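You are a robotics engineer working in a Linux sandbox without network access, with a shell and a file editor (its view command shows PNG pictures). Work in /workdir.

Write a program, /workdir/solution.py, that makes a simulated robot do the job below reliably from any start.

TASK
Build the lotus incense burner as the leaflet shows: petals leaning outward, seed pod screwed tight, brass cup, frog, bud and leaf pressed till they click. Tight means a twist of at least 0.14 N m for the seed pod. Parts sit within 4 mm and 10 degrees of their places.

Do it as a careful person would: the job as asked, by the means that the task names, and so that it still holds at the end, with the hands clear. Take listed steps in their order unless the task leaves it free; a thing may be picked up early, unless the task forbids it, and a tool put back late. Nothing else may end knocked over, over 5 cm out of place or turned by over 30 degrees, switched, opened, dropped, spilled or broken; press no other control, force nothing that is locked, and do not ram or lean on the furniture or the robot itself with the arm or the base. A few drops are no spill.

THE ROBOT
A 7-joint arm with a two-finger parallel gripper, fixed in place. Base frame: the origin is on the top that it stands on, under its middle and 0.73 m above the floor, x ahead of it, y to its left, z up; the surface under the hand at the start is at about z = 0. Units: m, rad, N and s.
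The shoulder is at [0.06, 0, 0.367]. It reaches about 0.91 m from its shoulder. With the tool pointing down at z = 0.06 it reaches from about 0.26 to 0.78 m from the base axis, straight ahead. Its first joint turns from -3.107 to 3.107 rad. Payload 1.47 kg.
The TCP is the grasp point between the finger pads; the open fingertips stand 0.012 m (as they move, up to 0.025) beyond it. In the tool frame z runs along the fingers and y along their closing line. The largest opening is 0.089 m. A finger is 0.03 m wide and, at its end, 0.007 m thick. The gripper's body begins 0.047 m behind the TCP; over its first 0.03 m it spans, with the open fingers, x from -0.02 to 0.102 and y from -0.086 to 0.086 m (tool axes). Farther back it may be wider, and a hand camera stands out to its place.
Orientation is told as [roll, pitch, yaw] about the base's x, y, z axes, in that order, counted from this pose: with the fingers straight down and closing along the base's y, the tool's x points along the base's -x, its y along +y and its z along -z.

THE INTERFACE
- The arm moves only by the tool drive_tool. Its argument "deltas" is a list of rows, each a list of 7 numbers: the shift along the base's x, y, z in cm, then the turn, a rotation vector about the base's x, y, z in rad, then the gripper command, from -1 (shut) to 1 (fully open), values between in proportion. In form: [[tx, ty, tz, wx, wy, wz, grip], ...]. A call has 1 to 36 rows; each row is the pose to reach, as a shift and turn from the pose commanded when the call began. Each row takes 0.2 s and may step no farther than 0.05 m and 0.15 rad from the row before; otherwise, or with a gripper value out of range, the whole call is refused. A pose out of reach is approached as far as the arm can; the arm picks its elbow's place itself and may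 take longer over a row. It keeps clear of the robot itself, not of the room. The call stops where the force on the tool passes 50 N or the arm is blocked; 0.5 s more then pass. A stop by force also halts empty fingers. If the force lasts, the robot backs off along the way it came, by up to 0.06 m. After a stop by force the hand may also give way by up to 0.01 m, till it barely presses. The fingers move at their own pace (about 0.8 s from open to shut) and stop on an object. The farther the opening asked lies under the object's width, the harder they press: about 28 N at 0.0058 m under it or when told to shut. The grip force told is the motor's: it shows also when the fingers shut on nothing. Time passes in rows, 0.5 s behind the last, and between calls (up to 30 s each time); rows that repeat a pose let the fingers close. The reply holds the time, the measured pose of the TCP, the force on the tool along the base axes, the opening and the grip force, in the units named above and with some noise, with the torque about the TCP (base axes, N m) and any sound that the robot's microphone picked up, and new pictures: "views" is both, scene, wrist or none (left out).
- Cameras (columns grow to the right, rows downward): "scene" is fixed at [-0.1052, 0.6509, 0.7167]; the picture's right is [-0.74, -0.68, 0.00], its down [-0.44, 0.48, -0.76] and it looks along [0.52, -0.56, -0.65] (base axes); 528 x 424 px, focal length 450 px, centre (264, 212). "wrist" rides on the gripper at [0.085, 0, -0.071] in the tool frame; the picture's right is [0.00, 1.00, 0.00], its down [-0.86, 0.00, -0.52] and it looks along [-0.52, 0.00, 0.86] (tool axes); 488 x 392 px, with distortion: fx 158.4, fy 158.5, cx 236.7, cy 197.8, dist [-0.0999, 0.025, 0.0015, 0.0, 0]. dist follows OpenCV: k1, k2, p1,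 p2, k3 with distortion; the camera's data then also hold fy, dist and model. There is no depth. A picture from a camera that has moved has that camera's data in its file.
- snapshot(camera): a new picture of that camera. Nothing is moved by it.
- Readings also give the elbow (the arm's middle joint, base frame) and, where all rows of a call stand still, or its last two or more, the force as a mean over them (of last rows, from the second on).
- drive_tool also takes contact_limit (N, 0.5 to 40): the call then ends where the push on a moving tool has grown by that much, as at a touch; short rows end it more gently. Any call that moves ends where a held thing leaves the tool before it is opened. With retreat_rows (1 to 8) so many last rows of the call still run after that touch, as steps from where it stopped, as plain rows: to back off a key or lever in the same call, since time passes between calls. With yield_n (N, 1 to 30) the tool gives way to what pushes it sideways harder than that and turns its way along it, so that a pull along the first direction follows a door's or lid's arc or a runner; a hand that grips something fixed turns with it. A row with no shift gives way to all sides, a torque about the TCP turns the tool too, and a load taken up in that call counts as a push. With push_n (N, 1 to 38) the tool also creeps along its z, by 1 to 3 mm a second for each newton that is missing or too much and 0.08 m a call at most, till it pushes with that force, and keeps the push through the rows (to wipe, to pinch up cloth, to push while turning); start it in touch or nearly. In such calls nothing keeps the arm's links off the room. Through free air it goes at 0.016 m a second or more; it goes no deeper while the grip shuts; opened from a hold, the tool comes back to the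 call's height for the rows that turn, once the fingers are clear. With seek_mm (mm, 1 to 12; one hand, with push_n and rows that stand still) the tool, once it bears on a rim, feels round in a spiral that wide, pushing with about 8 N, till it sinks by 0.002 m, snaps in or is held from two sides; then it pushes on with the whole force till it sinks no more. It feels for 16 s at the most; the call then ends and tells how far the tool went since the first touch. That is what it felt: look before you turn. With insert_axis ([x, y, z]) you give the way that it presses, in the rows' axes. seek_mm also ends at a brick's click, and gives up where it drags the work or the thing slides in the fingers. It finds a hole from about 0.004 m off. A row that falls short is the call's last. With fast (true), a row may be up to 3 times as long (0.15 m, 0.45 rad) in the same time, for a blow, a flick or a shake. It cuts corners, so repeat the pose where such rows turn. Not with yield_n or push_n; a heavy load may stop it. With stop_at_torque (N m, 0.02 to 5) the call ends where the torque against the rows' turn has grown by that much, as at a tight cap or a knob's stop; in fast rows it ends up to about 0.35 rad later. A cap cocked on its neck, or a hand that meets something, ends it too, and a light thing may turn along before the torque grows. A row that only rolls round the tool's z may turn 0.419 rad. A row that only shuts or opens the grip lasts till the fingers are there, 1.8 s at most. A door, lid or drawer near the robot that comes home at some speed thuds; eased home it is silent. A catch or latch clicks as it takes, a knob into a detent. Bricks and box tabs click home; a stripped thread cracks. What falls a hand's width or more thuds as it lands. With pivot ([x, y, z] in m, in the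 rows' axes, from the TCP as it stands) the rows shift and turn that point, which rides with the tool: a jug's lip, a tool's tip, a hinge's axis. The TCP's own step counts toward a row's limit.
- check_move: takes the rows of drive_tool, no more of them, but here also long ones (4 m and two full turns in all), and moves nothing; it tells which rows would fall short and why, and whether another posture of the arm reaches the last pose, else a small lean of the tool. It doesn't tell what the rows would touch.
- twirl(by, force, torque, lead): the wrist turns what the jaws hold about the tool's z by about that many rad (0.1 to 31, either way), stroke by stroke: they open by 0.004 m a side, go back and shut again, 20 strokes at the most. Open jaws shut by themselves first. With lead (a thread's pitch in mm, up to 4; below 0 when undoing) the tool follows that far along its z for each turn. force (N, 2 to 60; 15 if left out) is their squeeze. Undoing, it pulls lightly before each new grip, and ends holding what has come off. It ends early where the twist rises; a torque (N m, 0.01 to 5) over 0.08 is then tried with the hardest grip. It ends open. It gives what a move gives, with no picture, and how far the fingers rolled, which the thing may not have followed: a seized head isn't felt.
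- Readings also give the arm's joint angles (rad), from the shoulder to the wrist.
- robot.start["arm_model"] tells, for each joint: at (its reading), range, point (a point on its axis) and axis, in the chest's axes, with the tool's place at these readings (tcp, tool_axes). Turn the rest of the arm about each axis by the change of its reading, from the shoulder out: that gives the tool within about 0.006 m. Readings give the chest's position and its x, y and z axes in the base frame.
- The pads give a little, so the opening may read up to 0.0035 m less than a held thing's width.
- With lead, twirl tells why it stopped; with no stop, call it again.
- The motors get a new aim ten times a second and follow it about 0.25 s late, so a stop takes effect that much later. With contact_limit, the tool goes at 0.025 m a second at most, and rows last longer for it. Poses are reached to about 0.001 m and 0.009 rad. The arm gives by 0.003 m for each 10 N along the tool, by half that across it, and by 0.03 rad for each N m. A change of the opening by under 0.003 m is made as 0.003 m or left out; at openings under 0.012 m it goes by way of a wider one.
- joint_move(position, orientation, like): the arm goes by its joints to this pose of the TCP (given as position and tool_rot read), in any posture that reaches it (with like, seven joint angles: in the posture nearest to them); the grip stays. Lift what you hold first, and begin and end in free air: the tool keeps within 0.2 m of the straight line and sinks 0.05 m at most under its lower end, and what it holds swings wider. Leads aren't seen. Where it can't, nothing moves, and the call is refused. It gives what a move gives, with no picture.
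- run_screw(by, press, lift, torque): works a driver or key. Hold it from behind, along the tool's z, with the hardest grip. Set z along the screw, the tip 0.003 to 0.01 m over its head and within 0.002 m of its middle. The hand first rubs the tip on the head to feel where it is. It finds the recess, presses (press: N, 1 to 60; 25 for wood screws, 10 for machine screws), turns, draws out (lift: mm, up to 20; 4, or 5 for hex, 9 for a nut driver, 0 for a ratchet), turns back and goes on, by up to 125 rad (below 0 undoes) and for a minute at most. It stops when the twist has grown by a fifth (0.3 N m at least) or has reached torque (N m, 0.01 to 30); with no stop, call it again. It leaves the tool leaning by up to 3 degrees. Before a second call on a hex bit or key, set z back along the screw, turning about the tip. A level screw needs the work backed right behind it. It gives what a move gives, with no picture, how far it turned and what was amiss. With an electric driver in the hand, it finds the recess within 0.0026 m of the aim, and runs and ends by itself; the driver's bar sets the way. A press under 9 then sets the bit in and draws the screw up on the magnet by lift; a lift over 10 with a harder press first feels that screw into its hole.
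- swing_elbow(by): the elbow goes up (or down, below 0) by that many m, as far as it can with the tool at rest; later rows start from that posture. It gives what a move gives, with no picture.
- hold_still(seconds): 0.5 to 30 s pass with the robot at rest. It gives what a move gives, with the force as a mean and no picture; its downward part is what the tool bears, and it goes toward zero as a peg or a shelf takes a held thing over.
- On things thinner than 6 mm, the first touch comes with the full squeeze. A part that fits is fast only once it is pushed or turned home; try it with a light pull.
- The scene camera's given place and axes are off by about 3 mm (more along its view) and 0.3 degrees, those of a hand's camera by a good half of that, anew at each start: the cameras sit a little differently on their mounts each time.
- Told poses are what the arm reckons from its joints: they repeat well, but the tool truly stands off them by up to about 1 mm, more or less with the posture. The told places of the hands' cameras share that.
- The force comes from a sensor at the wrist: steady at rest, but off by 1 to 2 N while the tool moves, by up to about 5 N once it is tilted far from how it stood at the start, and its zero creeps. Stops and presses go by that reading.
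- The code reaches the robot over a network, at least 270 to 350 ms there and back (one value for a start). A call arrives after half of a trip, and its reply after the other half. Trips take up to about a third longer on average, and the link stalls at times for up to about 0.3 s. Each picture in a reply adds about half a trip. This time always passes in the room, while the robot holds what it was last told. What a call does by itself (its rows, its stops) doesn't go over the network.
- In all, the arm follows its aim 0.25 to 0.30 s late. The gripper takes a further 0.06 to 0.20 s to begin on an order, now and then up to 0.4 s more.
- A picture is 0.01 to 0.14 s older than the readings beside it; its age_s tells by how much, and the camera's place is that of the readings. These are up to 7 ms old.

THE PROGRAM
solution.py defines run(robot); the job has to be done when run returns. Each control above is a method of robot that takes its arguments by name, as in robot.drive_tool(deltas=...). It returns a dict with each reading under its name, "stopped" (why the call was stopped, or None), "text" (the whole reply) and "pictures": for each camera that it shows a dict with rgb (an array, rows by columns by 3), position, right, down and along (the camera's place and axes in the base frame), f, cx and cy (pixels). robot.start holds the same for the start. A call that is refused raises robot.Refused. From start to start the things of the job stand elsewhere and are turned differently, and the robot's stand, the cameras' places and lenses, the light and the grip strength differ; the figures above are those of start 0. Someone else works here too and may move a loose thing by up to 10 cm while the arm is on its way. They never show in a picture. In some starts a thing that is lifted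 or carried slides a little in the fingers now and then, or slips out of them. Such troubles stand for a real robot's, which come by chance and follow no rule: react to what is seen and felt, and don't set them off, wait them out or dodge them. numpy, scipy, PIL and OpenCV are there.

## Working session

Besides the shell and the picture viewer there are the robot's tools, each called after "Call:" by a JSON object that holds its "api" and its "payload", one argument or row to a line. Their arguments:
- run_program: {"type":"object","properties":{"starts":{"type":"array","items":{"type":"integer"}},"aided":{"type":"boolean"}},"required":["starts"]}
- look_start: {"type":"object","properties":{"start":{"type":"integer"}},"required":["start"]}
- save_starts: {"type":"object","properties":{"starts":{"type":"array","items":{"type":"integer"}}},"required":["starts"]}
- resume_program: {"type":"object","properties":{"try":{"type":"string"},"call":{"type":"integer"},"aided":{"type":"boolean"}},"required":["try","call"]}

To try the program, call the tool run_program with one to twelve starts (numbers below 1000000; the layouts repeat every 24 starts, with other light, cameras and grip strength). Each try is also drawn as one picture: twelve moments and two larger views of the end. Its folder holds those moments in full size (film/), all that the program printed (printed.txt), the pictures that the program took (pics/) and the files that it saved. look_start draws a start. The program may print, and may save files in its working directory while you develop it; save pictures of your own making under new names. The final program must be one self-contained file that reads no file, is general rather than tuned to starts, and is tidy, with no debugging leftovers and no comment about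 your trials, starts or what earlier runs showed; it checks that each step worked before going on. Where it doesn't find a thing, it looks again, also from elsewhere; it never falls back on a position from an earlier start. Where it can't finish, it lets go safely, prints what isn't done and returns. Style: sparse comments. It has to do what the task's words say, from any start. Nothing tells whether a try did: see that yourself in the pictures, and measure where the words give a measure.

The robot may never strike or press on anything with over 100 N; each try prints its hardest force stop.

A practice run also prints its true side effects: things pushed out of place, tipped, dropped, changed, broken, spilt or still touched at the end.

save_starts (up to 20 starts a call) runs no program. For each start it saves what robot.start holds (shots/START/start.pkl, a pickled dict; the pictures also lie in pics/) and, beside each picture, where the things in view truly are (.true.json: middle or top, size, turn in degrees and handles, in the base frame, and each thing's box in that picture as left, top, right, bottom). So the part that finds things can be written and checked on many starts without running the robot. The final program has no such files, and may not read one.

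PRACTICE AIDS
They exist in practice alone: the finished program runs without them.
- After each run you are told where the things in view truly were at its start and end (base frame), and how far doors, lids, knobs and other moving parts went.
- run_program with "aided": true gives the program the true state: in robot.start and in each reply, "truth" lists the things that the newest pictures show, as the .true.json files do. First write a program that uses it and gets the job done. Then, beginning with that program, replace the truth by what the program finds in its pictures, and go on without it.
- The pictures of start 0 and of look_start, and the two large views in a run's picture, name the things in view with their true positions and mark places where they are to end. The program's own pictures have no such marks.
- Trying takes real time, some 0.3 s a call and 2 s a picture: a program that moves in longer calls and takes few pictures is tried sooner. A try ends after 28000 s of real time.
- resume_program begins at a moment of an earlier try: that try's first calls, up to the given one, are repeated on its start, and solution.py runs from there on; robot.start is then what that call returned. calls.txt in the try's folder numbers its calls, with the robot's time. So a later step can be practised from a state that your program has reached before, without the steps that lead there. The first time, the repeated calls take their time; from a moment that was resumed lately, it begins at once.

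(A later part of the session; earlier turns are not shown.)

```bash
cd /workdir; cat src/50_hand.py
```

```text
WIDEST = 0.089
CAMERA = frame(np.array([(0, 1, 0), (-0.8555, 0, -0.5178), (-0.5178, 0, 0.8555)]).T, (0.085, 0, -0.071))


def fingertip(opening):
    return np.sqrt((55 * MM) ** 2 - (opening / 2 - 9 * MM) ** 2) - 29.7 * MM


def hand_blocks(inner, outer):
    """The hand as blocks (x from, x to, |y| from, |y| to, z to) that reach back along the tool without end."""
    a, b, tip = inner / 2 / MM, outer / 2 / MM, fingertip(inner) / MM
    return MM * np.array([(-15, 15, a, b + 7, tip), (-15, 15, a, b + 12, tip - 18), (-17, 17, a, b + 24, tip - 37),
                          (-19, 19, a, b + 40, tip - 51), (-23, 23, -1, 56, -45), (-40, 40, -1, 52, -75),
                          (20, 84, -1, 23, -66), (80, 117, -1, 23, -57), (-58, 0, -1, 25, -88)])


def block_corners(blocks):
    return np.vstack([lattice(b[:2], (-b[3], b[3]), (b[4], -0.1)) for b in blocks])


class HandField:
    """Distances to the hand with its fingers anywhere between two openings, on a grid of 1 mm in the tool's frame."""
    LOW, HIGH, FAR = np.array([-80, 0, -170]), np.array([145, 115, 52]), 20 * MM

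    def __init__(self, inner, outer):
        blocks = hand_blocks(inner, outer)
        self.corners = np.vstack([block_corners(blocks), block_corners(blocks[:1] * (0.33, 0.33, 1, 1, 1))])
        x, y, z = (np.arange(a, b + 1, dtype='f4') * np.float32(MM) for a, b in zip(self.LOW, self.HIGH))
        best = np.full((len(x), len(y), len(z)), self.FAR ** 2, 'f4')
        for x0, x1, y0, y1, z1 in blocks.astype('f4'):
            dx, dy, dz = ((v - np.clip(v, a, b)) ** 2 for v, a, b in ((x, x0, x1), (y, y0, y1), (z, -0.15, z1)))
            np.minimum(best, dx[:, None, None] + dy[:, None] + dz, out=best)
        self.grid = np.sqrt(best).astype('f2')

    def room(self, points, offsets):
        """The least distance of the points (tool's frame) from the hand, moved by each of the offsets."""
        points = np.round(np.c_[points[:, 0], np.abs(points[:, 1]), points[:, 2]] / MM).astype('i4') - self.LOW
        top = self.HIGH - self.LOW
        points = points[((points >= 0) & (points <= top)).all(1)]
        points = points[self.grid[tuple(points.T)] < 0.99 * self.FAR]
        moved = np.clip(points - np.round(offsets / MM).astype('i4')[:, None], 0, top)
        return self.grid[moved[..., 0], moved[..., 1], moved[..., 2]].min(1, initial=self.FAR)


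def own_body(foot):
    """Points on the robot's mounting plate and column, and on the post beside them."""
    plate = lattice(np.arange(-140, 141, 10), np.arange(-135, 216, 10), (0, 35, 70, 85, 100)) * MM
    angle, height = lattice(np.arange(0, 6.28, 0.25), np.arange(0.1, 0.9, 0.015)).T
    column = polar(angle, 0.066, height)[height < 0.44] + foot
    return np.vstack([plate, column]), polar(angle, 0.04, height) + (-0.09, 0.16, 0)


class Space:
    """What stands about, as points above a flat top; snags are tool poses at which something went wrong."""

    def __init__(self, chain, fine=(), rough=(), ground=None, snags=()):
        self.chain, self.ground, self.snags = chain, ground, snags
        body, post = own_body(chain.foot)
        self.fine, self.rough = np.vstack([np.zeros((0, 3)), *fine]), np.vstack([body, post, *rough])
        self.own, self.others = cKDTree(body), cKDTree(np.vstack([thinned(self.fine, 8 * MM), post, *rough]))

    def hand_room(self, T, offsets, field):
        """For poses close together and each offset: the hand's room to things, also when raised, and to the ground."""
        corners = put(T, (field.corners[field.corners[:, 2] > -0.09] + offsets[:, None]).reshape(-1, 3))
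        floor = (corners[..., 2] - self.ground(corners)).reshape(len(T), len(offsets), -1).min(-1)
        room, centre = np.zeros(floor.shape), T[:, :3, 3].mean(0)
        far = norm(self.fine - centre, axis=1)
        fine = np.vstack([self.fine[far < 0.05], thinned(self.fine[(far >= 0.05) & (far < 0.2)], 4 * MM)])
        fine = fine[(fine[:, 2] > self.ground(fine) + 0.5 * MM) | (fine[:, 2] > self.ground(centre[None]) + 2 * MM)]
        coarse = thinned(fine, 4 * MM)
        fine = np.vstack([fine] + [(coarse - h * UP)[coarse[:, 2] > h] for h in (0.01, 0.022, 0.04)])
        rough = self.rough[norm(self.rough - centre, axis=1) < 0.22]
        for i in np.flatnonzero(floor.max(1) > 0):
            near, clutter = (field.room(put(inv(T[i]), points), offsets) for points in (fine, rough))
            room[i] = np.minimum(near, clutter - 4 * MM)
        return room, floor

    def arm_room(self, q):
        balls = self.chain.balls(q)
        room = np.minimum(self.others.query(balls, distance_upper_bound=0.15)[0], balls[..., 2]) - BALLS
        own = self.own.query(balls[:, 4:], distance_upper_bound=0.15)[0] - BALLS[4:]
        return np.minimum(room.min(1), own.min(1))

    def travel_room(self, q, opening, load):
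        """Free room around arm, hand and load in postures q, roughly."""
        T = self.chain.forward(q)[0]
        tip, half = fingertip(opening), opening / 2
        points = np.vstack([block_corners(hand_blocks(opening, opening)[[0, 3, 7]]), load,
                            lattice([0], (-half, 0, half), (tip, 0, -0.03)), [(0.06, 0, -0.07)]])
        points = put(T, points)
        room = np.minimum(self.others.query(points, distance_upper_bound=0.1)[0], points[..., 2] - 0.03)
        room = np.minimum(room, self.own.query(points, distance_upper_bound=0.1)[0])
        return np.minimum(room.min(1), self.arm_room(q) + 0.01)

    def postures(self, T, near, raised=None):
        """For each pose the best posture and its cost, which is infinite where there is none.

        With raised poses, it is the posture there from which the arm comes straight to the pose.
        """
        best, costs, chain = np.zeros((len(T), 7)), np.full(len(T), np.inf), self.chain
        for seed in [np.tile(near, (len(T), 1))] + [chain.seeds(T, swing, flip) for swing, flip in SWINGS]:
            q, done = chain.solve(T, seed)
            i = np.flatnonzero(done)
            if not len(i):
                continue
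            q, room = q[i], self.arm_room(q[i])
            slack = np.minimum(q - chain.low, chain.high - q).min(1)
            cost = (0.5 * np.abs(q[:, 2]) + 0.35 * np.abs(q[:, 4]) + 0.12 * np.abs(q - near).max(1)
                    + 1.5 * (q[:, 5] < 0) + 3 * np.maximum(0.35 - np.abs(q[:, 5]), 0)
                    + 4 * np.maximum(0.35 - slack, 0) + 3 * np.maximum(1.0 - q[:, 3], 0)
                    + 40 * np.maximum(0.045 - room, 0))
            better = (room > 0.012) & (cost < costs[i])
            i, q, cost = i[better], q[better], cost[better]
            if raised is not None and len(i):
                above, done = chain.solve(raised[i], q)
                done &= (np.abs(above - q).max(1) < 0.9) & (self.arm_room(above) > 0.012)
                i, q, cost = i[done], above[done], cost[done]
            best[i], costs[i] = q, cost
        return best, costs

    def approaches(self, T, near):
        """For each pose the posture from which to come to it, and the cost of that."""
        q, cost = self.postures(T, near, lead_in(T)[0])
        trouble = 0.0
        for snag in self.snags:
            alike = np.exp(-(norm(rotvec(T @ inv(snag)), axis=1) / 0.35) ** 2)
            trouble += (0.3 + 2.2 * alike) * (norm(T[:, :3, 3] - snag[:3, 3], axis=1) < 0.025)
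        return q, cost + 7 * np.tanh(trouble / 7) + 5 * np.maximum(q[:, 3] - 2.8, 0)

    def hides(self, point, T):
        """Whether something stands between the point and the camera at each tool pose."""
        rays = unit(put(T, [CAMERA[:3, 3]]) - point) * np.arange(0.014, 0.11, 0.005)[:, None]
        return self.others.query(point + rays, distance_upper_bound=0.01)[0].min(1) < 5 * MM


SWINGS = [(swing, False) for swing in (0, 0.6, -0.6, 1.2, -1.2)] + [(swing, True) for swing in (0, 0.7, -0.7)]


class Hand:
    """The robot's calls, with the commanded pose kept track of."""

    def __init__(self, robot):
        self.robot, self.chain = robot, Chain(robot.start)
        self.opening, self.load, self.clicks = WIDEST, np.zeros((0, 3)), 0
        self.random = np.random.default_rng(0)
        self.note(robot.start)
        self.aim = self.at

    def note(self, reply):
        self.reply = reply
        self.at = frame(Rotation.from_euler('xyz', reply['tool_rot']).as_matrix() @ TOOL_DOWN, reply['position'])
        self.q, self.width = np.array(reply['joint angles']), reply['grip_width']
        self.force = np.array(reply['contact_force'])
        heard = [line for line in reply.get('text', '').split('\n') if line.startswith('heard')]
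        self.clicks += any('snap' in line or 'click' in line for line in heard)
        return reply

    def rows(self, path):
        grip = np.clip(2 * self.opening / WIDEST - 1, -1, 1)
        return [[*(100 * (T[:3, 3] - self.aim[:3, 3])).tolist(), *rotvec(T @ inv(self.aim)).tolist(), float(grip)]
                for T in path]

    def call(self, control, **arguments):
        try:
            return self.note(control(**arguments))
        except self.robot.Refused as refusal:
            raise Setback(f'the robot refuses ({refusal})')

    def drive(self, path, **options):
        reply = self.call(self.robot.drive_tool, deltas=self.rows(path), **options)
        self.aim = self.at if reply['stopped'] or 'short' in reply['text'] else path[-1]
        return reply

    def line(self, goal, speed):
        far, turn = gap(self.aim, goal)
        count = int(np.clip(np.ceil(max(far / (0.2 * speed), turn / 0.1)), 1, 34))
        return list(between(self.aim, goal, np.arange(1, count + 1) / count))

    def move(self, goal, speed=0.1, **options):
        return self.drive(self.line(goal, speed) + [goal], **options)

    def can_move(self, *goals):
        return 'every row is in reach' in self.robot.check_move(deltas=self.rows(goals))['text']

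    def grip(self, opening):
        self.opening = opening
        self.drive([self.aim] * 4)

    def jump(self, T, q, splits=3):
        """A joint move; one that the robot refuses is made in halves, and at last as a straight move."""
        angles = Rotation.from_matrix(T[:3, :3] @ TOOL_DOWN).as_euler('xyz')
        try:
            self.call(self.robot.joint_move, position=T[:3, 3].tolist(), orientation=angles.tolist(), like=q.tolist())
            self.aim = T
        except Setback:
            far, turn = gap(self.at, T)
            if far > 0.04 or turn > 0.4 or np.abs(q - self.q).max() > 0.5:
                if not splits:
                    raise
                middle = (self.q + q) / 2
                self.jump(self.chain.forward(middle[None])[0][0], middle, splits - 1)
                return self.jump(T, q, splits - 1)
            self.move(T, 0.05)
        if self.reply['stopped'] or gap(self.at, T)[0] > 0.025:
            self.aim = self.at
            raise Setback('the arm was stopped on its way')

    def route(self, goal, space):
        """Postures that lead to the goal through free air."""
        start, ends = self.q, space.travel_room(np.array([self.q, goal]), self.opening, self.load)

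        def is_free(route, room):
            q = np.vstack([np.linspace(a, b, int(np.abs(b - a).max() / 0.05) + 3) for a, b in zip(route, route[1:])])
            away = np.stack([np.abs(q - end).max(1) for end in (start, goal)], 1)
            needed = np.minimum((ends - 4 * MM + 1.5 * room * away).min(1), room)
            return (space.travel_room(q, self.opening, self.load) >= needed).all()

        def raised(q, by, inward=2):
            T = self.chain.forward(q[None])[0]
            out = T[0, :3, 3] * LEVEL - self.chain.foot
            return self.chain.solve(shift(by * UP + inward * by * (0.4 * unit(out) - out)) @ T, q[None])[0][0]

        ways = [[]] + [[raised((start + goal) / 2, h)] for h in (0.06, 0.15)]
        ways += [[raised(start, h, inward), raised(goal, h, inward)] for inward, h in lattice((0, 2), (0.08, 0.16, 0.26))]
        for room in (0.04, 0.025):
            for way in ways:
                if is_free([start, *way, goal], room):
                    return [start, *way, goal]
        for room, tries in ((0.025, 150), (0.014, 500)):
            route = self.grow_route(start, goal, partial(is_free, room=room), tries)
            if route:
                return route
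        raise Setback('no free way for the arm')

    def grow_route(self, start, goal, is_free, tries):
        """Grows random ways from both ends till two of them can be joined, and cuts the corners."""
        trees, low, high = ([[start]], [[goal]]), self.chain.low + 0.15, self.chain.high - 0.15
        for k in range(tries):
            own, other = trees[k % 2], trees[1 - k % 2]
            target = start + self.random.uniform(-0.1, 1.1) * (goal - start) + self.random.normal(0, 0.5, 7)
            way = min(own, key=lambda way: norm(way[-1] - target))
            q = np.clip(way[-1] + self.random.uniform(0.2, 0.9) * unit(target - way[-1]), low, high)
            if is_free([way[-1], q]):
                own.append(way + [q])
                rest = min(other, key=lambda way: norm(way[-1] - q))
                if is_free([q, rest[-1]]):
                    stops, route = (own[-1] + rest[::-1])[::-1 if k % 2 else 1], [start]
                    while len(stops) > 1:
                        stops = stops[max(i for i in range(1, len(stops)) if i == 1 or is_free([stops[0], stops[i]])):]
                        route.append(stops[0])
                    return route
        return None

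    def legs(self, a, b):
        """Splits a joint move till the tool keeps near its straight line."""
        path = self.chain.forward(np.linspace(a, b, 9))[0][:, :3, 3]
        bow = norm(path - np.linspace(path[0], path[-1], 9), axis=1).max()
        if bow < 0.14 and path[:, 2].min() > min(path[0, 2], path[-1, 2]) - 0.03:
            return [b]
        return self.legs(a, (a + b) / 2) + self.legs((a + b) / 2, b)

    def travel(self, T, q, space):
        route = self.route(q, space)
        stops = [stop for a, b in zip(route, route[1:]) for stop in self.legs(a, b)]
        for stop in stops[:-1]:
            self.jump(self.chain.forward(stop[None])[0][0], stop)
        self.jump(T, q)

    def face(self, target, eyes, space, limit=0.02):
        """Takes the camera to the handiest of the given places, with the target in its free view."""
        rays = unit(np.asarray(target) - np.atleast_2d(eyes))
        turns = unit(np.cross(UP, rays + (1e-6, 0, 0))) * np.arccos(rays[:, 2:])
        sights = pose(turns, np.atleast_2d(eyes))[:, None, None] @ yawed(np.arange(0, 360, 30) * DEG)[:, None]
        T = (sights @ pose(np.outer((-8 * DEG, -22 * DEG), (1, 0, 0))) @ inv(CAMERA)).reshape(-1, 4, 4)
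        T = T[T[:, 2, 2] < -0.5]
        q, cost = space.postures(T, self.q)
        cost += 0.25 * np.abs(q - self.q).max(1) + 1.5 * (1 + T[:, 2, 2])
        cost[space.travel_room(q, self.opening, self.load) < limit] = np.inf
        for i in np.argsort(cost)[:4]:
            if np.isfinite(cost[i]):
                try:
                    self.travel(T[i], q[i], space)
                    return True
                except Setback:
                    continue
        return False
```

```bash
cd /workdir; cat src/80_skills.py
```

```text
# ---------------------------------------------------------------- handling

class Held:
    """A part in the fingers, with its pose as the camera and as the tool have it, and as it was first seen."""

    def __init__(self, part, grips, in_camera, in_tool):
        self.part, self.grips, self.in_camera, self.in_tool = part, grips, in_camera, in_tool
        self.first = self.visible = self.planned = None
        self.failures = 0


class Misfit:
    """Guesses at the error (x, y, z, yaw) in a held part's measured pose against a site, weighed by where it stalls."""

    def __init__(self, kind, site, eye, random):
        count, self.depth, self.random = 3000, site.depth, random
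        ray = np.r_[unit(-put(inv(site.T), eye)), 0]
        self.errors = random.standard_t(5, (count, 4)) * (0.45 * MM, 0.45 * MM, 0.5 * MM, 0.035 * (not kind.spins))
        self.errors += random.standard_t(5, (count, 1)) * ray * (1.6 if kind in (BUD, LEAF, FROG) else 0.9) * MM
        self.weights, self.corner = np.ones(count), np.array([kind.holds[-1][1] / 2, 3 * MM])
        self.play = MM if kind in (BUD, LEAF) else 0

    def overlap(self, place):
        off = np.abs(place - self.errors)
        return (off[..., :2] + off[..., 3:] * self.corner).max(-1) - self.play

    def likeliest(self):
        """Where to aim the part, as a shift and turn from its seat."""
        places = self.errors[self.random.choice(len(self.errors), 100, p=self.weights / self.weights.sum())]
        places = np.vstack([np.zeros(4), places])
        chances = np.exp(-(np.maximum(self.overlap(places[:, None]), 0) / MM) ** 2) @ self.weights
        x, y, _, yaw = places[chances.argmax()]
        return shift(x, y, 0) @ yawed(yaw)

    def stalled(self, off, foot):
        """Takes in a stall at that measured pose; a chamfer lets a near miss sink in a little."""
        overlap = self.overlap(np.r_[put(off, foot)[:2], 0, rotvec(off)[2] * self.errors[:, 3].any()])
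        sunk = self.depth - off[2, 3] + self.errors[:, 2] - np.interp(overlap, (0.6 * MM, 1.6 * MM), (3 * MM, 0))
        self.weights *= (np.exp(-(sunk / (1.1 * MM)) ** 2) + 0.1) * np.interp(overlap, (0.4 * MM, 1.1 * MM), (0.15, 1))


class Worker:
    def __init__(self, robot):
        self.robot, self.hand = robot, Hand(robot)
        self.scout = Scout(self.hand)
        self.world, self.held, self.tool, self.disturbed = self.scout.world, None, None, None

    def confirm(self, part, hold, views, in_sight=True):
        """Checks in the last of the views that the part is still there; tells how far its hold has shifted."""
        before = part.T
        doubt = spread(before, 1.5 * MM, 1 * MM, *((0.01, 0.004) if part.is_slotted else (0.04, 0.06)))
        seen = self.world.refine(part.kind, before, doubt, views[-1:], (4, 3, 2), part)
        if seen.merit > 0.35 or seen.support > 0.45:
            part.T = self.world.refine(part.kind, before, doubt, views, (3, 2, 1.5), part).T
        elif in_sight:
            raise Setback(f'the {part.kind.name} has moved')
        return shift(put(part.T, hold) - put(before, hold))

    def go(self, goal, speed, limit=5.0, **options):
        """A move on which nothing is to be touched."""
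        reply = self.hand.move(goal, speed, contact_limit=limit, **options)
        self.check_grip()
        if gap(self.hand.at, goal)[0] > 3 * MM:
            raise Setback('the hand met something' if reply['stopped'] else 'the arm fell short')
        return reply

    def has_slipped(self):
        return self.held and self.hand.width < max(self.hand.opening + 1.5 * MM, 3.5 * MM)

    def is_loosely_held(self):
        return self.hand.width < self.held.grips.width - 5 * MM

    def check_grip(self):
        if self.has_slipped():
            raise Setback(f'the {self.held.part.kind.name} slipped out')

    def approach(self, part, hold, views, T, posture, opening):
        """Takes the hand to just before T, watching the part on the way; returns T as the part then lies."""
        hand, scout = self.hand, self.scout
        (raised, back), self.disturbed = lead_in(T), part
        hand.travel(raised, posture, scout.clutter.space())
        if not hand.can_move(back, T):
            raise Setback('the grip is out of reach')
        hand.grip(opening)
        views.append(scout.picture())
        T = self.confirm(part, hold, views) @ T
        views.append(scout.picture(self.go(lead_in(T)[1], 0.025, views='wrist')))
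        return self.confirm(part, hold, views) @ T

    def pick(self, part, plan, views):
        hand, scout, grips = self.hand, self.scout, plan.grips
        self.come_down(self.approach(part, grips.hold, views, *plan.take, grips.wide), grips)
        views.append(scout.picture())
        self.confirm(part, grips.hold, views, False)
        held, free = Held(part, grips, inv(views[-1].T) @ part.T, inv(hand.at) @ part.T), hand.force[2]
        hand.grip(max(grips.width - 12 * MM, 0))
        if abs(hand.width - grips.width + 0.7 * MM) > 3 * MM:
            width = hand.width
            self.let_go(grips.wide - width)
            raise Setback(f'the fingers closed to {width / MM:.0f} mm, not on the {part.kind.name}')
        self.held, hand.load = held, put(held.in_tool, thinned(part.kind.shape.hull, 12 * MM))
        self.draw_out(part, free)
        part.left_at = self.disturbed = None
        self.see_held(scout.picture(hand.move(shift(0.04 * UP) @ hand.aim, 0.05, views='wrist')))

    def draw_out(self, part, free):
        """Lifts the part, a stem set upright first; if it binds and takes the rack along, it is put back and rocked."""
        hand, kind = self.hand, part.kind
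        start, axis = hand.aim, part.T[:3, 2] if part.is_slotted else UP
        foot = put(part.T, kind.stem * (0.5 if kind.spins else -0.5) * UP)
        if kind in (BUD, LEAF) and tilt_of(part.T) < 0.25:
            start = about(foot, np.cross(part.T[:3, 2], UP)) @ start
        for attempt in range(6):
            rocked = about(foot, polar(2.4 * attempt, min(attempt, 1) * (0.05 if kind.spins else 0.02))) @ start
            if max(gap(hand.aim, rocked)) > 0.002:
                hand.move(rocked, 0.01, contact_limit=8)
            self.go(shift(0.022 * axis) @ hand.aim, 0.025, 15)
            if hand.force[2] > free - 1.5:
                return
            hand.move(rocked, 0.02, contact_limit=10)
        self.let_go(8 * MM)
        raise Setback(f'the {kind.name} sticks')

    def come_down(self, T, grips):
        """Goes to the grip; fingertips that have to get near the ground feel for it first."""
        hand = self.hand
        corners = put(T, grips.taking.corners)
        floor = (corners[:, 2] - self.world.ground(corners)).min()
        self.go(shift(max(3.5 * MM - floor, 0) * UP) @ T, 0.02, 3)
        if floor < 2.5 * MM:
            stopped = hand.move(shift(-(floor + 4 * MM) * UP) @ T, 0.004, contact_limit=2)['stopped']
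            growth = (fingertip(grips.width) - fingertip(hand.width)) * -T[2, 2]
            hand.move(shift((max(floor, 0.2 * MM) + growth) * UP) @ hand.at if stopped else T)

    def drag(self, part, views, T, posture, pull):
        """Draws a lying part along the top under the shut fingertips."""
        hand = self.hand
        T = self.approach(part, part.kind.heart, views, T, posture, 0)
        self.go(shift(6 * MM * UP) @ T, 0.02, 3)
        push = float(np.clip(4 + hand.force[2], 1, 9))
        if hand.move(shift(-0.012 * UP) @ T, 0.005, contact_limit=3)['stopped']:
            hand.drive(hand.line(shift(pull) @ hand.aim, 0.02), push_n=push, insert_axis=[0, 0, -1], contact_limit=16)
            part.T, hand.aim = shift((hand.at - T)[:3, 3] * LEVEL) @ part.T, hand.at
        hand.move(lead_in(hand.aim)[0], 0.05)

    def see_held(self, view):
        """Measures the held part, which may have slid or swung between the pads."""
        self.check_grip()
        held, part, hand = self.held, self.held.part, self.hand
        T, axes, fresh = view.T @ held.in_camera, hand.at[:3, :3], held.first is None
        hold = put(T, held.grips.hold)

        def measure(guess, slide, turn, reaches):
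            own = np.kron(np.eye(2), guess[:3, :3].T @ axes)
            own[:3] += np.cross(held.grips.hold, np.eye(3)).T @ own[3:]
            doubt = own @ np.diag(np.square(np.r_[np.multiply(slide, MM), turn])) @ own.T
            return self.world.refine(part.kind, guess, doubt, [view], reaches, part)

        def worth(other):
            change = 12 * norm(put(other.T, held.grips.hold) - hold) + 0.2 * gap(other.T, T)[1] * (not part.kind.round)
            change += 0.3 * norm(other.T[:3, 2] - T[:3, 2]) * part.kind.round
            return other.support * min(other.visible / seen.visible, 1) - change

        if not fresh:
            seen = measure(T, (0.3, 0.2, 0.4), (0.008, 0.025, 0.008), (3, 2, 1.5))
        elif part.kind.spins:
            seen = measure(T, (0.4, 1.5, 0.4), (0.04, 0.025, 0.04), (5, 3, 2, 1.5))
        else:
            skew = 0.018 if part.is_slotted else 0.05
            seen = measure(T, (1, 1.5, 1), (skew, 0.06, skew), (5, 3, 2, 1.5))
        clear = seen.visible > (8 if fresh else 0.4 * held.visible)
        if clear and seen.support < 0.7:
            slides = np.vstack([np.outer((0, -7, -3.5, 3.5), UP), lattice((-4, 4), [0], (-3, 4)) @ axes.T]) * MM
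            guesses = [shift(slide) @ about(hold, swing * axes[:, 1]) @ T for slide in slides for swing in (0, -0.3, 0.3)]
            tries = [measure(guess, (1.5, 1.5 if fresh else 0.4, 1.5), (0.05 if fresh else 0.02, 0.12, 0.05 if fresh else 0.02), (5, 4, 3, 2))
                     for guess in guesses]
            if not fresh:
                tries.append(measure(view.T @ held.first, (0.3, 0.2, 0.4), (0.008, 0.025, 0.008), (3, 2, 1.5)))
            elif not part.kind.spins:
                square = np.cross(T[:3, 1], axes[:, 1]) * (T[:3, 1] @ axes[:, 1])
                tries += [measure(shift(drop * UP) @ about(hold, square) @ T, (2, 1.5, 2), (0.08, 0.1, 0.08), (5, 4, 3, 2))
                          for drop in (-3 * MM, 0, 3 * MM)]
            best = max(tries, key=worth)
            if worth(best) > worth(seen) + 0.13 and best.support > 0.55:
                seen = best
        trusted = clear and seen.support > 0.45
        part.T = seen.T if trusted else T
        held.in_tool = inv(hand.at) @ part.T
        hand.load = put(held.in_tool, thinned(part.kind.shape.hull, 12 * MM))
        if trusted and (fresh or drift(part.kind.shape, T, part.T, view) > 0.7):
            held.in_camera = inv(view.T) @ part.T
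            held.first, held.visible = (held.in_camera, seen.visible) if fresh else (held.first, held.visible)

    def observe(self, site, reply=None, wide=False):
        """Measures held part and fixture in one picture; returns the part's pose against its seat."""
        held, view = self.held, self.scout.picture(reply)
        self.see_held(view)
        if site.fixture and self.scout.see_fixture(site.fixture, [view], wide) < 0.35 and wide:
            self.scout.find_again(site.fixture)
            raise Setback('the dish or rack is not where it was')
        off = norm(put(held.in_tool, [(0, 0, 0), held.grips.hold]) - held.planned, axis=1)
        if site.fixture and ((off > (9 * MM + 0.1 * norm(held.grips.hold), 5 * MM)).any() or self.is_loosely_held()):
            raise Setback(f'the {held.part.kind.name} slid in the fingers')
        return inv(site.T) @ held.part.T

    def steer(self, goal):
        """The tool pose that takes the held part to the goal; a round part keeps its spin."""
        part = self.held.part
        if part.kind.round:
            goal = goal @ yawed(rotvec(inv(goal) @ part.T)[2])
        return goal @ inv(part.T) @ self.hand.aim

    def bring(self, site, tool, posture):
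        """Carries the held part to just over the site."""
        hand, held = self.hand, self.held
        held.planned = put(inv(tool) @ site.T, [(0, 0, 0), held.grips.hold])
        hand.travel(shift(0.08 * UP) @ tool, posture, self.scout.clutter.space(held.part))
        self.observe(site, wide=True)
        if not hand.can_move(self.steer(site.T)):
            raise Setback('the place is out of reach')
        for height, speed in ((0.022, 0.025), (0.004, 0.02))[:2 if site.fixture else 1]:
            self.observe(site, self.go(self.steer(shift((site.depth + height) * UP) @ site.T), speed, views='wrist'))

    def push(self, site, far, force, stir=False):
        """Pushes the held part toward its seat up to that force, perhaps stirring it; returns its pose there."""
        hand = self.hand
        goal = shift(-(far + 0.45 * MM * force) * site.T[:3, 2]) @ hand.aim
        path = hand.line(goal, 0.002 if stir else 0.005)
        if stir:
            path = [shift(polar(1.2 * k, 0.7 * MM)) @ about(site.T[:3, 3], 0.025 * np.sin(0.75 * k) * UP) @ T
                    for k, T in enumerate(path)]
        return self.observe(site, hand.drive(path + [goal], contact_limit=force, views='wrist'))

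    def insert(self, site, is_in):
        """Lowers the held part into the opening, learning from each stall where that may be."""
        hand, kind, axis = self.hand, self.held.part.kind, site.T[:3, 2]
        misfit = Misfit(kind, site, put(hand.at, CAMERA[:3, 3]), self.world.random)
        foot, pushes = (0 * UP, ((5, 0.3 * MM), (9, 1.5 * MM))) if kind.spins else (-TAB * UP, ((5, 0.3 * MM),))

        def is_centred():
            return norm(put(off, foot)[:2]) < 3.5 * MM

        for _ in range(12):
            hand.move(self.steer(site.T @ shift((site.depth + 2.5 * MM) * UP) @ misfit.likeliest()), 0.02)
            off = self.push(site, site.depth + 3 * MM, 3)
            misfit.stalled(off, foot)
            for force, entered in pushes:
                while 1.5 * MM < off[2, 3] < site.depth - entered and is_centred():
                    height = off[2, 3]
                    off = self.push(site, min(height + 1 * MM, 0.05 / force), force, force > 5)
                    if off[2, 3] > height - 0.7 * MM:
                        break
                if is_centred() and is_in(off, force == pushes[-1][0]):
                    return
            lift = shift(max(site.depth + 3 * MM - off[2, 3], 2 * MM) * axis)
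            self.observe(site, hand.move(lift @ hand.aim, 0.02, contact_limit=12, views='wrist'))
        self.held.failures += 1
        raise Setback(f'the {kind.name} does not go in')

    def reach_down(self, planner, views, point, opening, lean):
        """Takes the fingertips to just before a point of the planner's part; returns the tool pose there."""
        reach = planner.reach_down(put(planner.part.T, point), opening, lean, [-8 * MM * UP])
        if reach is None:
            raise Setback(f'no way down to the {planner.kind.name}')
        self.tool = reach[0]
        return self.approach(planner.part, point, views, *reach[:2], opening)

    def screw(self, planner, views):
        """Turns the pod tight on its stud, and by it slides the dish out a little if it stands too near to work on."""
        hand = self.hand
        T = self.reach_down(planner, views, 24 * MM * UP, planner.grips.wide, 0)
        self.go(shift((self.world.dish.T - T)[:3, 3] * LEVEL) @ T, 0.02, 3)
        try:
            for _ in range(5):
                reply = hand.call(self.robot.twirl, by=9, force=20, torque=TWIST, lead=2)
                hand.aim, hand.opening = hand.at, hand.width
                if 'torque asked for' in reply['text']:
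                    break
            tight, room = self.is_tight(planner.grips.width), planner.elbow_room()
            if tight and norm(room) > 6 * MM:
                start = hand.at
                hand.move(shift(1.5 * MM * UP) @ hand.aim @ yawed(-0.02))
                hand.move(shift(room) @ hand.aim, 0.02, contact_limit=10)
                self.world.dish.T = shift((hand.at - start)[:3, 3] * LEVEL) @ self.world.dish.T
        finally:
            self.let_go(9 * MM)
        self.scout.find_again(self.world.dish)
        if not tight:
            raise Setback('the seed pod does not come tight')

    def is_tight(self, width):
        """Turns the pod on in small steps till the twist is plain, bearing down so that the dish stays put."""
        hand, twists = self.hand, [0.0]
        free = hand.force[2]
        hand.grip(width - 12 * MM)
        for _ in range(24):
            borne = hand.reply.get('mean force', hand.force)[2] - free
            sink = np.clip((9 - borne) / 14, -0.4, 0.5) * MM
            twists.append(hand.drive([shift(-sink * UP) @ hand.aim @ yawed(0.012)] * 4)['torque'][2])
            if min(twists[-2:]) > 1.2 * TWIST:
                return True
        return False

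    def press(self, planner, views):
        """Presses a part with the shut fingertips till it clicks."""
        hand, part = self.hand, planner.part
        points = part.kind.shape.points
        top = points[norm(points * LEVEL, axis=1) < 0.01, 2].max() * UP
        T = self.reach_down(planner, views, top, 0, 30 * (part.kind is not CUP))
        self.go(shift((5 * MM + 0.015 * np.sin(np.pi - tilt_of(T))) * UP) @ T, 0.02, 3)
        hand.move(shift(-0.01 * UP) @ T, 0.005, contact_limit=3)
        leaning = part.T[:3, :3] @ top * LEVEL
        if norm(leaning) > 3 * MM:
            hand.move(shift(-leaning - 1 * MM * UP) @ hand.aim, 0.008, contact_limit=10)
        for force in (14, 26, 40):
            if hand.clicks == planner.step.clicks:
                hand.move(shift(-(8 + 0.4 * force) * MM * UP) @ hand.aim, 0.005, contact_limit=force)
        hand.move(shift(0.015 * UP) @ hand.aim, 0.02)
        hand.move(lead_in(hand.aim)[0], 0.05)
        if hand.clicks == planner.step.clicks:
            raise Setback(f'the {part.kind.name} does not click')

    def let_go(self, spare):
        """Opens the fingers and draws back; returns the view from there."""
        hand = self.hand
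        self.held, hand.load = None, np.zeros((0, 3))
        hand.grip(min(max(hand.opening, hand.width + spare), WIDEST))
        hand.move(hand.aim @ shift(0, 0, -0.03), 0.025)
        return self.scout.picture(hand.move(shift(0.04 * UP) @ hand.aim @ shift(0, 0, -0.02), views='wrist'))

    def lay_down(self, goal):
        hand, held = self.hand, self.held
        hand.move(shift(6 * MM * UP) @ goal, 0.02, contact_limit=3)
        hand.move(shift(-4 * MM * UP) @ goal, 0.005, contact_limit=2.5)
        held.part.T, self.disturbed = hand.at @ held.in_tool, held.part
        self.let_go(8 * MM)
```

```bash
cd /workdir; cat src/70_plan.py
```

```text
# ---------------------------------------------------------------- choosing grips

def lead_in(T):
    """The poses by way of which the hand comes to T: raised, then drawn back."""
    back = T @ shift(0, 0, -0.04)
    return shift(0.045 * UP) @ back, back


def squared_up(kind, T, across=None):
    """A round part's pose, spun so that its y lies level, or along that line."""
    if not kind.round or (across is None and abs(T[2, 2]) > 0.97):
        return T
    return T @ yawed(heading(T[:3, :3].T @ (np.cross(UP, T[:3, 2]) if across is None else across)) - np.pi / 2)


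def levelled(kind, T):
    """A rolled petal's pose as level fingers meet it, with the hold as low as the lower edge."""
    (hold, width), across = kind.holds[0], T[:3, 1]
    turn = unit(np.cross(across, across * LEVEL)) * abs(np.arcsin(across[2]))
    return shift(-width / 2 * abs(across[2]) * UP) @ about(put(T, hold), turn) @ T


class Grips:
    """All ways to hold a kind of part: turns of the hand about the hold, each with a choice of spots on the pads."""

    def __init__(self, kind, hold, width):
        self.kind, self.hold, self.width = kind, hold, width
        by_tab = hold[2] < 0
        spins = np.arange(0, 360, 20) * DEG if kind.spins else np.array([0.0])
        leans = (np.arange(0, 181, 7.5) if kind.spins else np.arange(-120, 121, 6) + 180 * by_tab) * DEG
        spin, self.lean, side = lattice(spins, leans, (0, np.pi)).T
        self.turns = shift(self.hold) @ yawed(spin) @ pitched(self.lean) @ yawed(side) @ frame(TOOL_DOWN, (0, 0, 0))
        self.spins = len(spins) if kind.round else 1
        across, depth = lattice((0, 8, -8) if kind.round else (0, 4, -4, 7, -7, 10, -10, 11, -11),
                                (2.5, 3.2, 4, 5, 6, 8, 11, 14) if kind.spins or by_tab else (4, 5, 6, 8, 11, 14)).T
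        self.offsets = np.c_[across * MM, 0 * across, depth * MM - fingertip(self.width)]
        self.cost = 0.012 * np.maximum(9 - depth, 0) ** 2 + 0.003 * np.abs(across)
        self.cost += (0.15 if kind.spins else 0.05) * np.maximum(np.abs(across) - 6, 0)
        self.turn_cost = (1.0 if kind.spins else 0.3) * np.abs(self.lean - np.pi * by_tab)
        if not kind.spins and not by_tab:
            eye = unit(put(self.turns, [CAMERA[:3, 3] - (0, 0, 0.015)])[:, 0] - kind.hold)
            self.turn_cost += np.exp(-(np.arccos(eye @ unit(kind.shape.meshes[0][-1, 0])) / (22 * DEG)) ** 2)
        self.landmarks = [hold, (hold + kind.shape.meshes[0][-1, 0]) / 2, hold * (0.5, 1, 0.5)]
        self.wide = min(self.width + 9 * MM, WIDEST)
        self.taking, self.leaving = HandField(self.width, self.wide), HandField(self.width, self.width + 3 * MM)
        points, opened = kind.shape.points, HandField(self.wide, self.wide)
        side = np.abs(points[:, 1]) if not kind.spins else norm(points[:, :2], axis=1)
        wider = points[side > width / 2 + 1.5 * MM]
        own = [np.minimum(opened.room(put(inv(T), points), self.offsets), self.taking.room(put(inv(T), wider), self.offsets))
               for T in self.turns[:2 * len(leans)]]
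        self.fits = np.tile(np.array(own) > 2.5 * MM, (len(spins), 1))

    def only(self, in_tool):
        """The one grip in which a part is held."""
        one = copy(self)
        one.turns = yawed(np.arange(self.spins) * 20 * DEG) @ inv(squared_up(self.kind, in_tool, np.eye(3)[1]))
        one.lean = np.maximum(np.pi - tilt_of(one.turns) - 10 * DEG, 0)
        one.offsets, one.cost, one.turn_cost = np.zeros((1, 3)), np.zeros(1), np.zeros(self.spins)
        one.fits = np.ones((self.spins, 1), bool)
        return one

    def within(self, lean):
        """Which turns lean no farther than that, and let the camera see the foot of a stem past its head."""
        count = len(self.turns) // self.spins
        good = np.abs(self.lean[:count]) <= lean + 1e-6
        if self.kind in (BUD, LEAF):
            head, width = self.kind.holds[0]
            eyes = put(self.turns[:count], [CAMERA[:3, 3] + self.offsets.mean(0)])[:, 0]
            good &= norm(eyes * LEVEL, axis=1) * head[2] > (width / 2 + 6 * MM) * eyes[:, 2]
        return good[:, None]

    def costs(self, T, space, near, field, allowed):
        """For the part at T the cost of each allowed grip, infinite where it can't be had, and the arm's postures."""
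        poses, allowed = T @ self.turns, allowed & self.fits
        costs, postures = np.full(self.fits.shape, np.inf), np.zeros((len(poses), 7))
        i = np.flatnonzero(allowed.any(1) & (poses[:, 2, 2] < -0.2))
        if len(i):
            room, floor = space.hand_room(poses[i], self.offsets, field)
            free = allowed[i] & (room > 0.9 * MM) & (floor > -0.5 * MM)
            cost = 150 * np.maximum(6 * MM - room, 0) + 700 * np.maximum(2 * MM - room, 0)
            costs[i] = np.where(free, cost + 100 * np.maximum(3 * MM - floor, 0), np.inf)
            i = i[free.any(1)]
        if len(i):
            poses = poses[i] @ pose(at=self.offsets[(costs[i] + self.cost).argmin(1)])
            postures[i], cost = space.approaches(poses, near)
            cost += self.turn_cost[i] / 2 + sum(0.6 * space.hides(point, poses) for point in put(T, self.landmarks))
            if field is self.leaving:
                cost += 50 * np.maximum(0.57 - unit(put(poses, [CAMERA[:3, 3]])[:, 0] - T[:3, 3])[:, 2], 0) ** 2
            costs[i] += cost[:, None]
        return costs, postures


class Options:
    """The grips that can be had on a part at one pose; a round part's spin is left free."""

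    def __init__(self, grips, T, space, near, field, allowed=True):
        self.grips, self.T = grips, squared_up(grips.kind, T)
        allowed = np.broadcast_to(allowed, (len(grips.turns) // grips.spins, len(grips.offsets)))
        costs, self.postures = grips.costs(self.T, space, near, field, np.tile(allowed, (grips.spins, 1)))
        costs = costs.reshape(-1, *allowed.shape)
        self.costs, self.turn = costs.min(0), costs.argmin(0) * len(allowed) + np.arange(len(allowed))[:, None]
        self.open = np.isfinite(self.costs)

    def reach(self, grip):
        """The tool's pose in that grip, and the arm's posture on the way there."""
        turn = self.turn[grip]
        return self.T @ self.grips.turns[turn] @ shift(self.grips.offsets[grip[1]]), self.postures[turn]


class Plan:
    """A grip that takes a part to a site, from where it is or else from the hand."""

    def __init__(self, take, leave, site, extra):
        costs = leave.costs + leave.grips.cost + (take.costs if take else 0)
        grip = np.unravel_index(costs.argmin(), costs.shape)
        self.cost, self.site, self.grips = costs.min() + extra, site, leave.grips
        self.take, self.leave = take and take.reach(grip), leave.reach(grip)


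def cheapest(plans):
    return min(plans, key=lambda plan: plan.cost)


class Planner:
    """Finds the next move of a part toward the dish: straight there, into a rack for a new grip, or to a free spot."""

    def __init__(self, clutter, step, part, near):
        self.world, self.space, self.step, self.part, self.near = clutter.world, clutter.space(part), step, part, near
        self.kind, self.grips = part.kind, step.grips[0]
        self.ends = self.endings(self.grips)
        self.stands = None

    def taking(self, grips, T, allowed=True):
        return Options(grips, T, self.space, self.near, grips.taking, allowed)

    def leaving(self, grips, T, allowed=True):
        return Options(grips, T, self.space, self.near, grips.leaving, allowed)

    def endings(self, grips):
        """The grips that can be had at each empty seat; there are none where another part has fallen on it."""
        points = thinned(self.kind.shape.points, 4 * MM)
        others = [put(part.T, points) for part in self.world.loose(self.kind) if part is not self.part]
        others = cKDTree(np.vstack([-UP, *others]))
        return [self.leaving(grips, site.T, grips.within(self.step.lean) & (others.query(put(site.T, points))[0].min() > 5 * MM))
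                for site in self.step.sites]

    def direct(self, take, ends):
        """The best move into the dish, where the hardest seats come first."""
        return cheapest(Plan(take, end, site, -1.3 * min(best.costs.min(), 5))
                        for end, best, site in zip(ends, self.ends, self.step.sites))

    def is_free(self, T):
        points = put(T, thinned(self.kind.shape.points, 5 * MM))
        points = points[points[:, 2] > self.world.ground(points) + 8 * MM]
        return self.space.others.query(points)[0].min() > 7 * MM

    def holders(self):
        """The free slots or holes of the racks that take the part, each with the cost of going on from there."""
        if self.stands is None:
            others = [put(T, shape.points) for shape, T in self.world.covers(self.part)]
            ending, self.stands = np.any([end.open for end in self.ends], 0), []
            for site in self.world.slots(self.kind):
                if self.is_free(site.T) and all(norm((p - site.T[:3, 3]) * LEVEL, axis=1).min() > 0.011 for p in others):
                    onward = self.direct(self.taking(self.grips, site.T, ending), self.ends).cost + 1.5
                    if np.isfinite(onward):
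                        self.stands.append((site, self.leaving(self.grips, site.T, self.grips.within(np.pi)), onward))
        return self.stands

    def short_way(self, take):
        """The best move to the dish or a rack."""
        return cheapest([self.direct(take, self.ends)]
                        + [Plan(take, stand, site, onward) for site, stand, onward in self.holders()])

    def room(self, places, above):
        """The level distance of the places from all that rises over that height."""
        things = np.vstack([self.space.rough, self.space.fine])
        return cKDTree(things[(things[:, 2] > above) & (things[:, 2] < 0.12)] * LEVEL).query(places * LEVEL)[0]

    def spots(self, count):
        """Roomy flat places between the things of the job."""
        world, size = self.world, self.kind.shape.size
        side = np.arange(-0.5, 0.5, 0.015)
        places = lattice(side, side, [0]) + world.dish.T[:3, 3] * LEVEL
        places = places[(world.outside(places) < -0.02) & (norm(places - world.dish.T[:3, 3], axis=1) > 0.14)]
        places[:, 2] = world.ground(places)
        ring = places[:, None] + polar(np.arange(12) * np.pi / 6, size + 0.012)
        places = places[(world.ground(ring) == places[:, 2:]).all(1) & world.in_reach(places)]
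        room = np.where(places[:, 2] > 0, self.room(places, RACK_TOP + MM), self.room(places, 2 * MM))
        merit = np.minimum(room, 0.1) - 0.3 * np.abs(norm(places - world.chain.foot, axis=1) - 0.42)
        chosen = []
        for i in np.argsort(-merit):
            if room[i] > size + 0.01 and all(norm(places[i] - other) > 0.07 for other in chosen):
                chosen.append(places[i])
        return chosen[:count]

    def restings(self, grips, take):
        """Plans that set the part down elsewhere; a petal may also be left to tip over onto its back."""
        kind, found = self.kind, []
        ways = [[(tilt, tilt)] for tilt in kind.lies]
        if not kind.spins:
            ways[0] += [(tilt * DEG, kind.lies[0]) for tilt in (40, 95, 20, 110, 8, 120, 130)]
        for spot in self.spots(4) if take is None or take.open.any() else []:
            for way in ways:
                for turn in np.arange(0, 1 if kind.round and abs(np.sin(way[0][0])) < 0.1 else 360, 40) * DEG:
                    at = shift(spot) @ yawed(turn)
                    for left, rest in way:
                        site = Site(None, at @ kind.resting(left, 1.5 * MM), 0)
                        plan = Plan(take, self.leaving(grips, site.T, take.open if take else True), site, left != rest)
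                        if np.isfinite(plan.cost):
                            again = [self.taking(other, at @ kind.resting(rest)) for other in self.step.grips]
                            longer = min(options.costs.min() for options in again) + 12 + 4 * abs(rest)
                            plan.cost += 2 + min(self.short_way(again[0]).cost, longer)
                            found.append(plan)
                            break
            if any(plan.cost < 9 for plan in found):
                break
        return found

    def plan(self):
        """The best next move for the part from where it is."""
        T = self.part.T
        takes = [self.taking(self.grips, T)]
        if not self.kind.spins and 0.1 < abs(T[2, 1]) < 0.4:
            takes.append(self.taking(self.grips, levelled(self.kind, T)))
        best = self.direct(takes[0], self.ends)
        for take, enough in zip(takes, (2, 7)):
            if best.cost > enough and take.open.any():
                best = cheapest([best, self.short_way(take)])
        for take in takes + [self.taking(grips, T) for grips in self.step.grips[1:] if best.cost > 7]:
            if best.cost > 7:
                best = cheapest([best, *self.restings(take.grips, take)])
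        return best if np.isfinite(best.cost) else None

    def replan(self, grips, in_tool, is_hopeless):
        """The best next move for the part as it is held; from a hopeless grip it is only set down."""
        grips = grips.only(in_tool)
        if is_hopeless:
            return min(self.restings(grips, None), key=lambda plan: plan.cost, default=None)
        best = self.direct(None, self.endings(grips))
        if best.cost > 1:
            best = cheapest([best] + [Plan(None, self.leaving(grips, site.T, grips.within(np.pi)), site, onward)
                                      for site, _, onward in self.holders()])
        if best.cost > 7:
            best = cheapest([best, *self.restings(grips, None)])
        return best if np.isfinite(best.cost) else None

    def drag(self):
        """How the shut fingers can draw a hemmed-in part into the open: tool pose, posture and shift."""
        world, heart, foot = self.world, self.part.heart, self.world.chain.foot
        points = put(self.part.T, thinned(self.kind.shape.points, 4 * MM))
        floor = world.ground(points).min()
        touch = heart * LEVEL + points[norm((points - heart) * LEVEL, axis=1) < 0.012, 2].max() * UP
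        shifts = polar(np.arange(0, 360, 15)[:, None] * DEG, np.arange(0, 0.056, 0.005))
        room = self.room(points + shifts[..., None, :], floor + 6 * MM).min(-1)
        merit = np.minimum(room, 0.03) - 0.1 * np.abs(norm(heart + shifts - foot, axis=-1) - 0.42)
        merit -= np.maximum(world.outside(heart + shifts), 0)
        merit[np.logical_or.accumulate(room < np.minimum(room[:, :1] - MM, 4 * MM), axis=1)] = -1
        shifts, merit, pulls = shifts[:, 3:].reshape(-1, 3), merit[:, 3:].ravel(), []
        for pull in shifts[np.argsort(-merit)[:(merit > -1).sum()]]:
            if all(norm(pull - other) > 0.013 for other in pulls):
                pulls.append(pull)
        return self.reach_down(touch, 0, 50, pulls, 0.013)

    def elbow_room(self):
        """A short shift of the dish that takes its peg away from the robot's column, as far as there is room."""
        world = self.world
        centre, peg = world.dish.T[:3, 3], put(world.dish.T, np.multiply((*PEG, 0), MM)) * LEVEL - world.chain.foot
        shifts = polar(heading(peg) + np.arange(-45, 46, 15)[:, None] * DEG, np.arange(0, 0.037, 0.004)).reshape(-1, 3)
        things = np.vstack([self.space.rough, self.space.fine]) * LEVEL
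        things = cKDTree(things[norm(things - centre * LEVEL, axis=1) > 0.122])
        room = things.query((centre + shifts) * LEVEL)[0]
        merit = np.minimum(norm(peg + shifts, axis=1), 0.195) - 0.3 * norm(shifts, axis=1)
        return shifts[np.where(room >= min(room[0], 0.13), merit, -1).argmax()]

    def reach_down(self, point, opening, lean, onwards, edge=0.0):
        """The handiest tool pose with the fingertips, or their lower edge, at the point, and its posture.

        With them comes the first of the onward shifts for which the hand has room.
        """
        turns = yawed(np.arange(0, 360, 15) * DEG)[:, None] @ pitched(np.arange(-lean, lean + 1, 10) * DEG)
        turns, field = turns.reshape(-1, 4, 4), HandField(opening, opening)
        poses = shift(point) @ turns @ frame(TOOL_DOWN, (0, 0, 0))
        poses = poses @ pose(at=np.outer(np.sign(poses[:, 2, 0].round(3)), (edge, 0, 0)) - fingertip(opening) * UP)
        postures, costs = self.space.approaches(poses, self.near)
        costs += 8 * tilt_of(turns)
        for onward in onwards:
            i, room = np.flatnonzero(np.isfinite(costs)), np.full(len(poses), np.inf)
            for share in (0, 1, 0.5):
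                if len(i):
                    rooms = self.space.hand_room(shift(share * onward) @ poses[i], np.zeros((1, 3)), field)
                    room[i] = np.minimum(room[i], np.minimum(rooms[0], rooms[1] + 2 * MM)[:, 0])
                    i = i[room[i] > 2 * MM]
                    if share == 0:
                        costs[np.setdiff1d(np.arange(len(costs)), i)] = np.inf
            if len(i):
                best = i[np.argmin(costs[i] + 200 * np.maximum(0.01 - room[i], 0))]
                return poses[best], postures[best], onward
        return None
```

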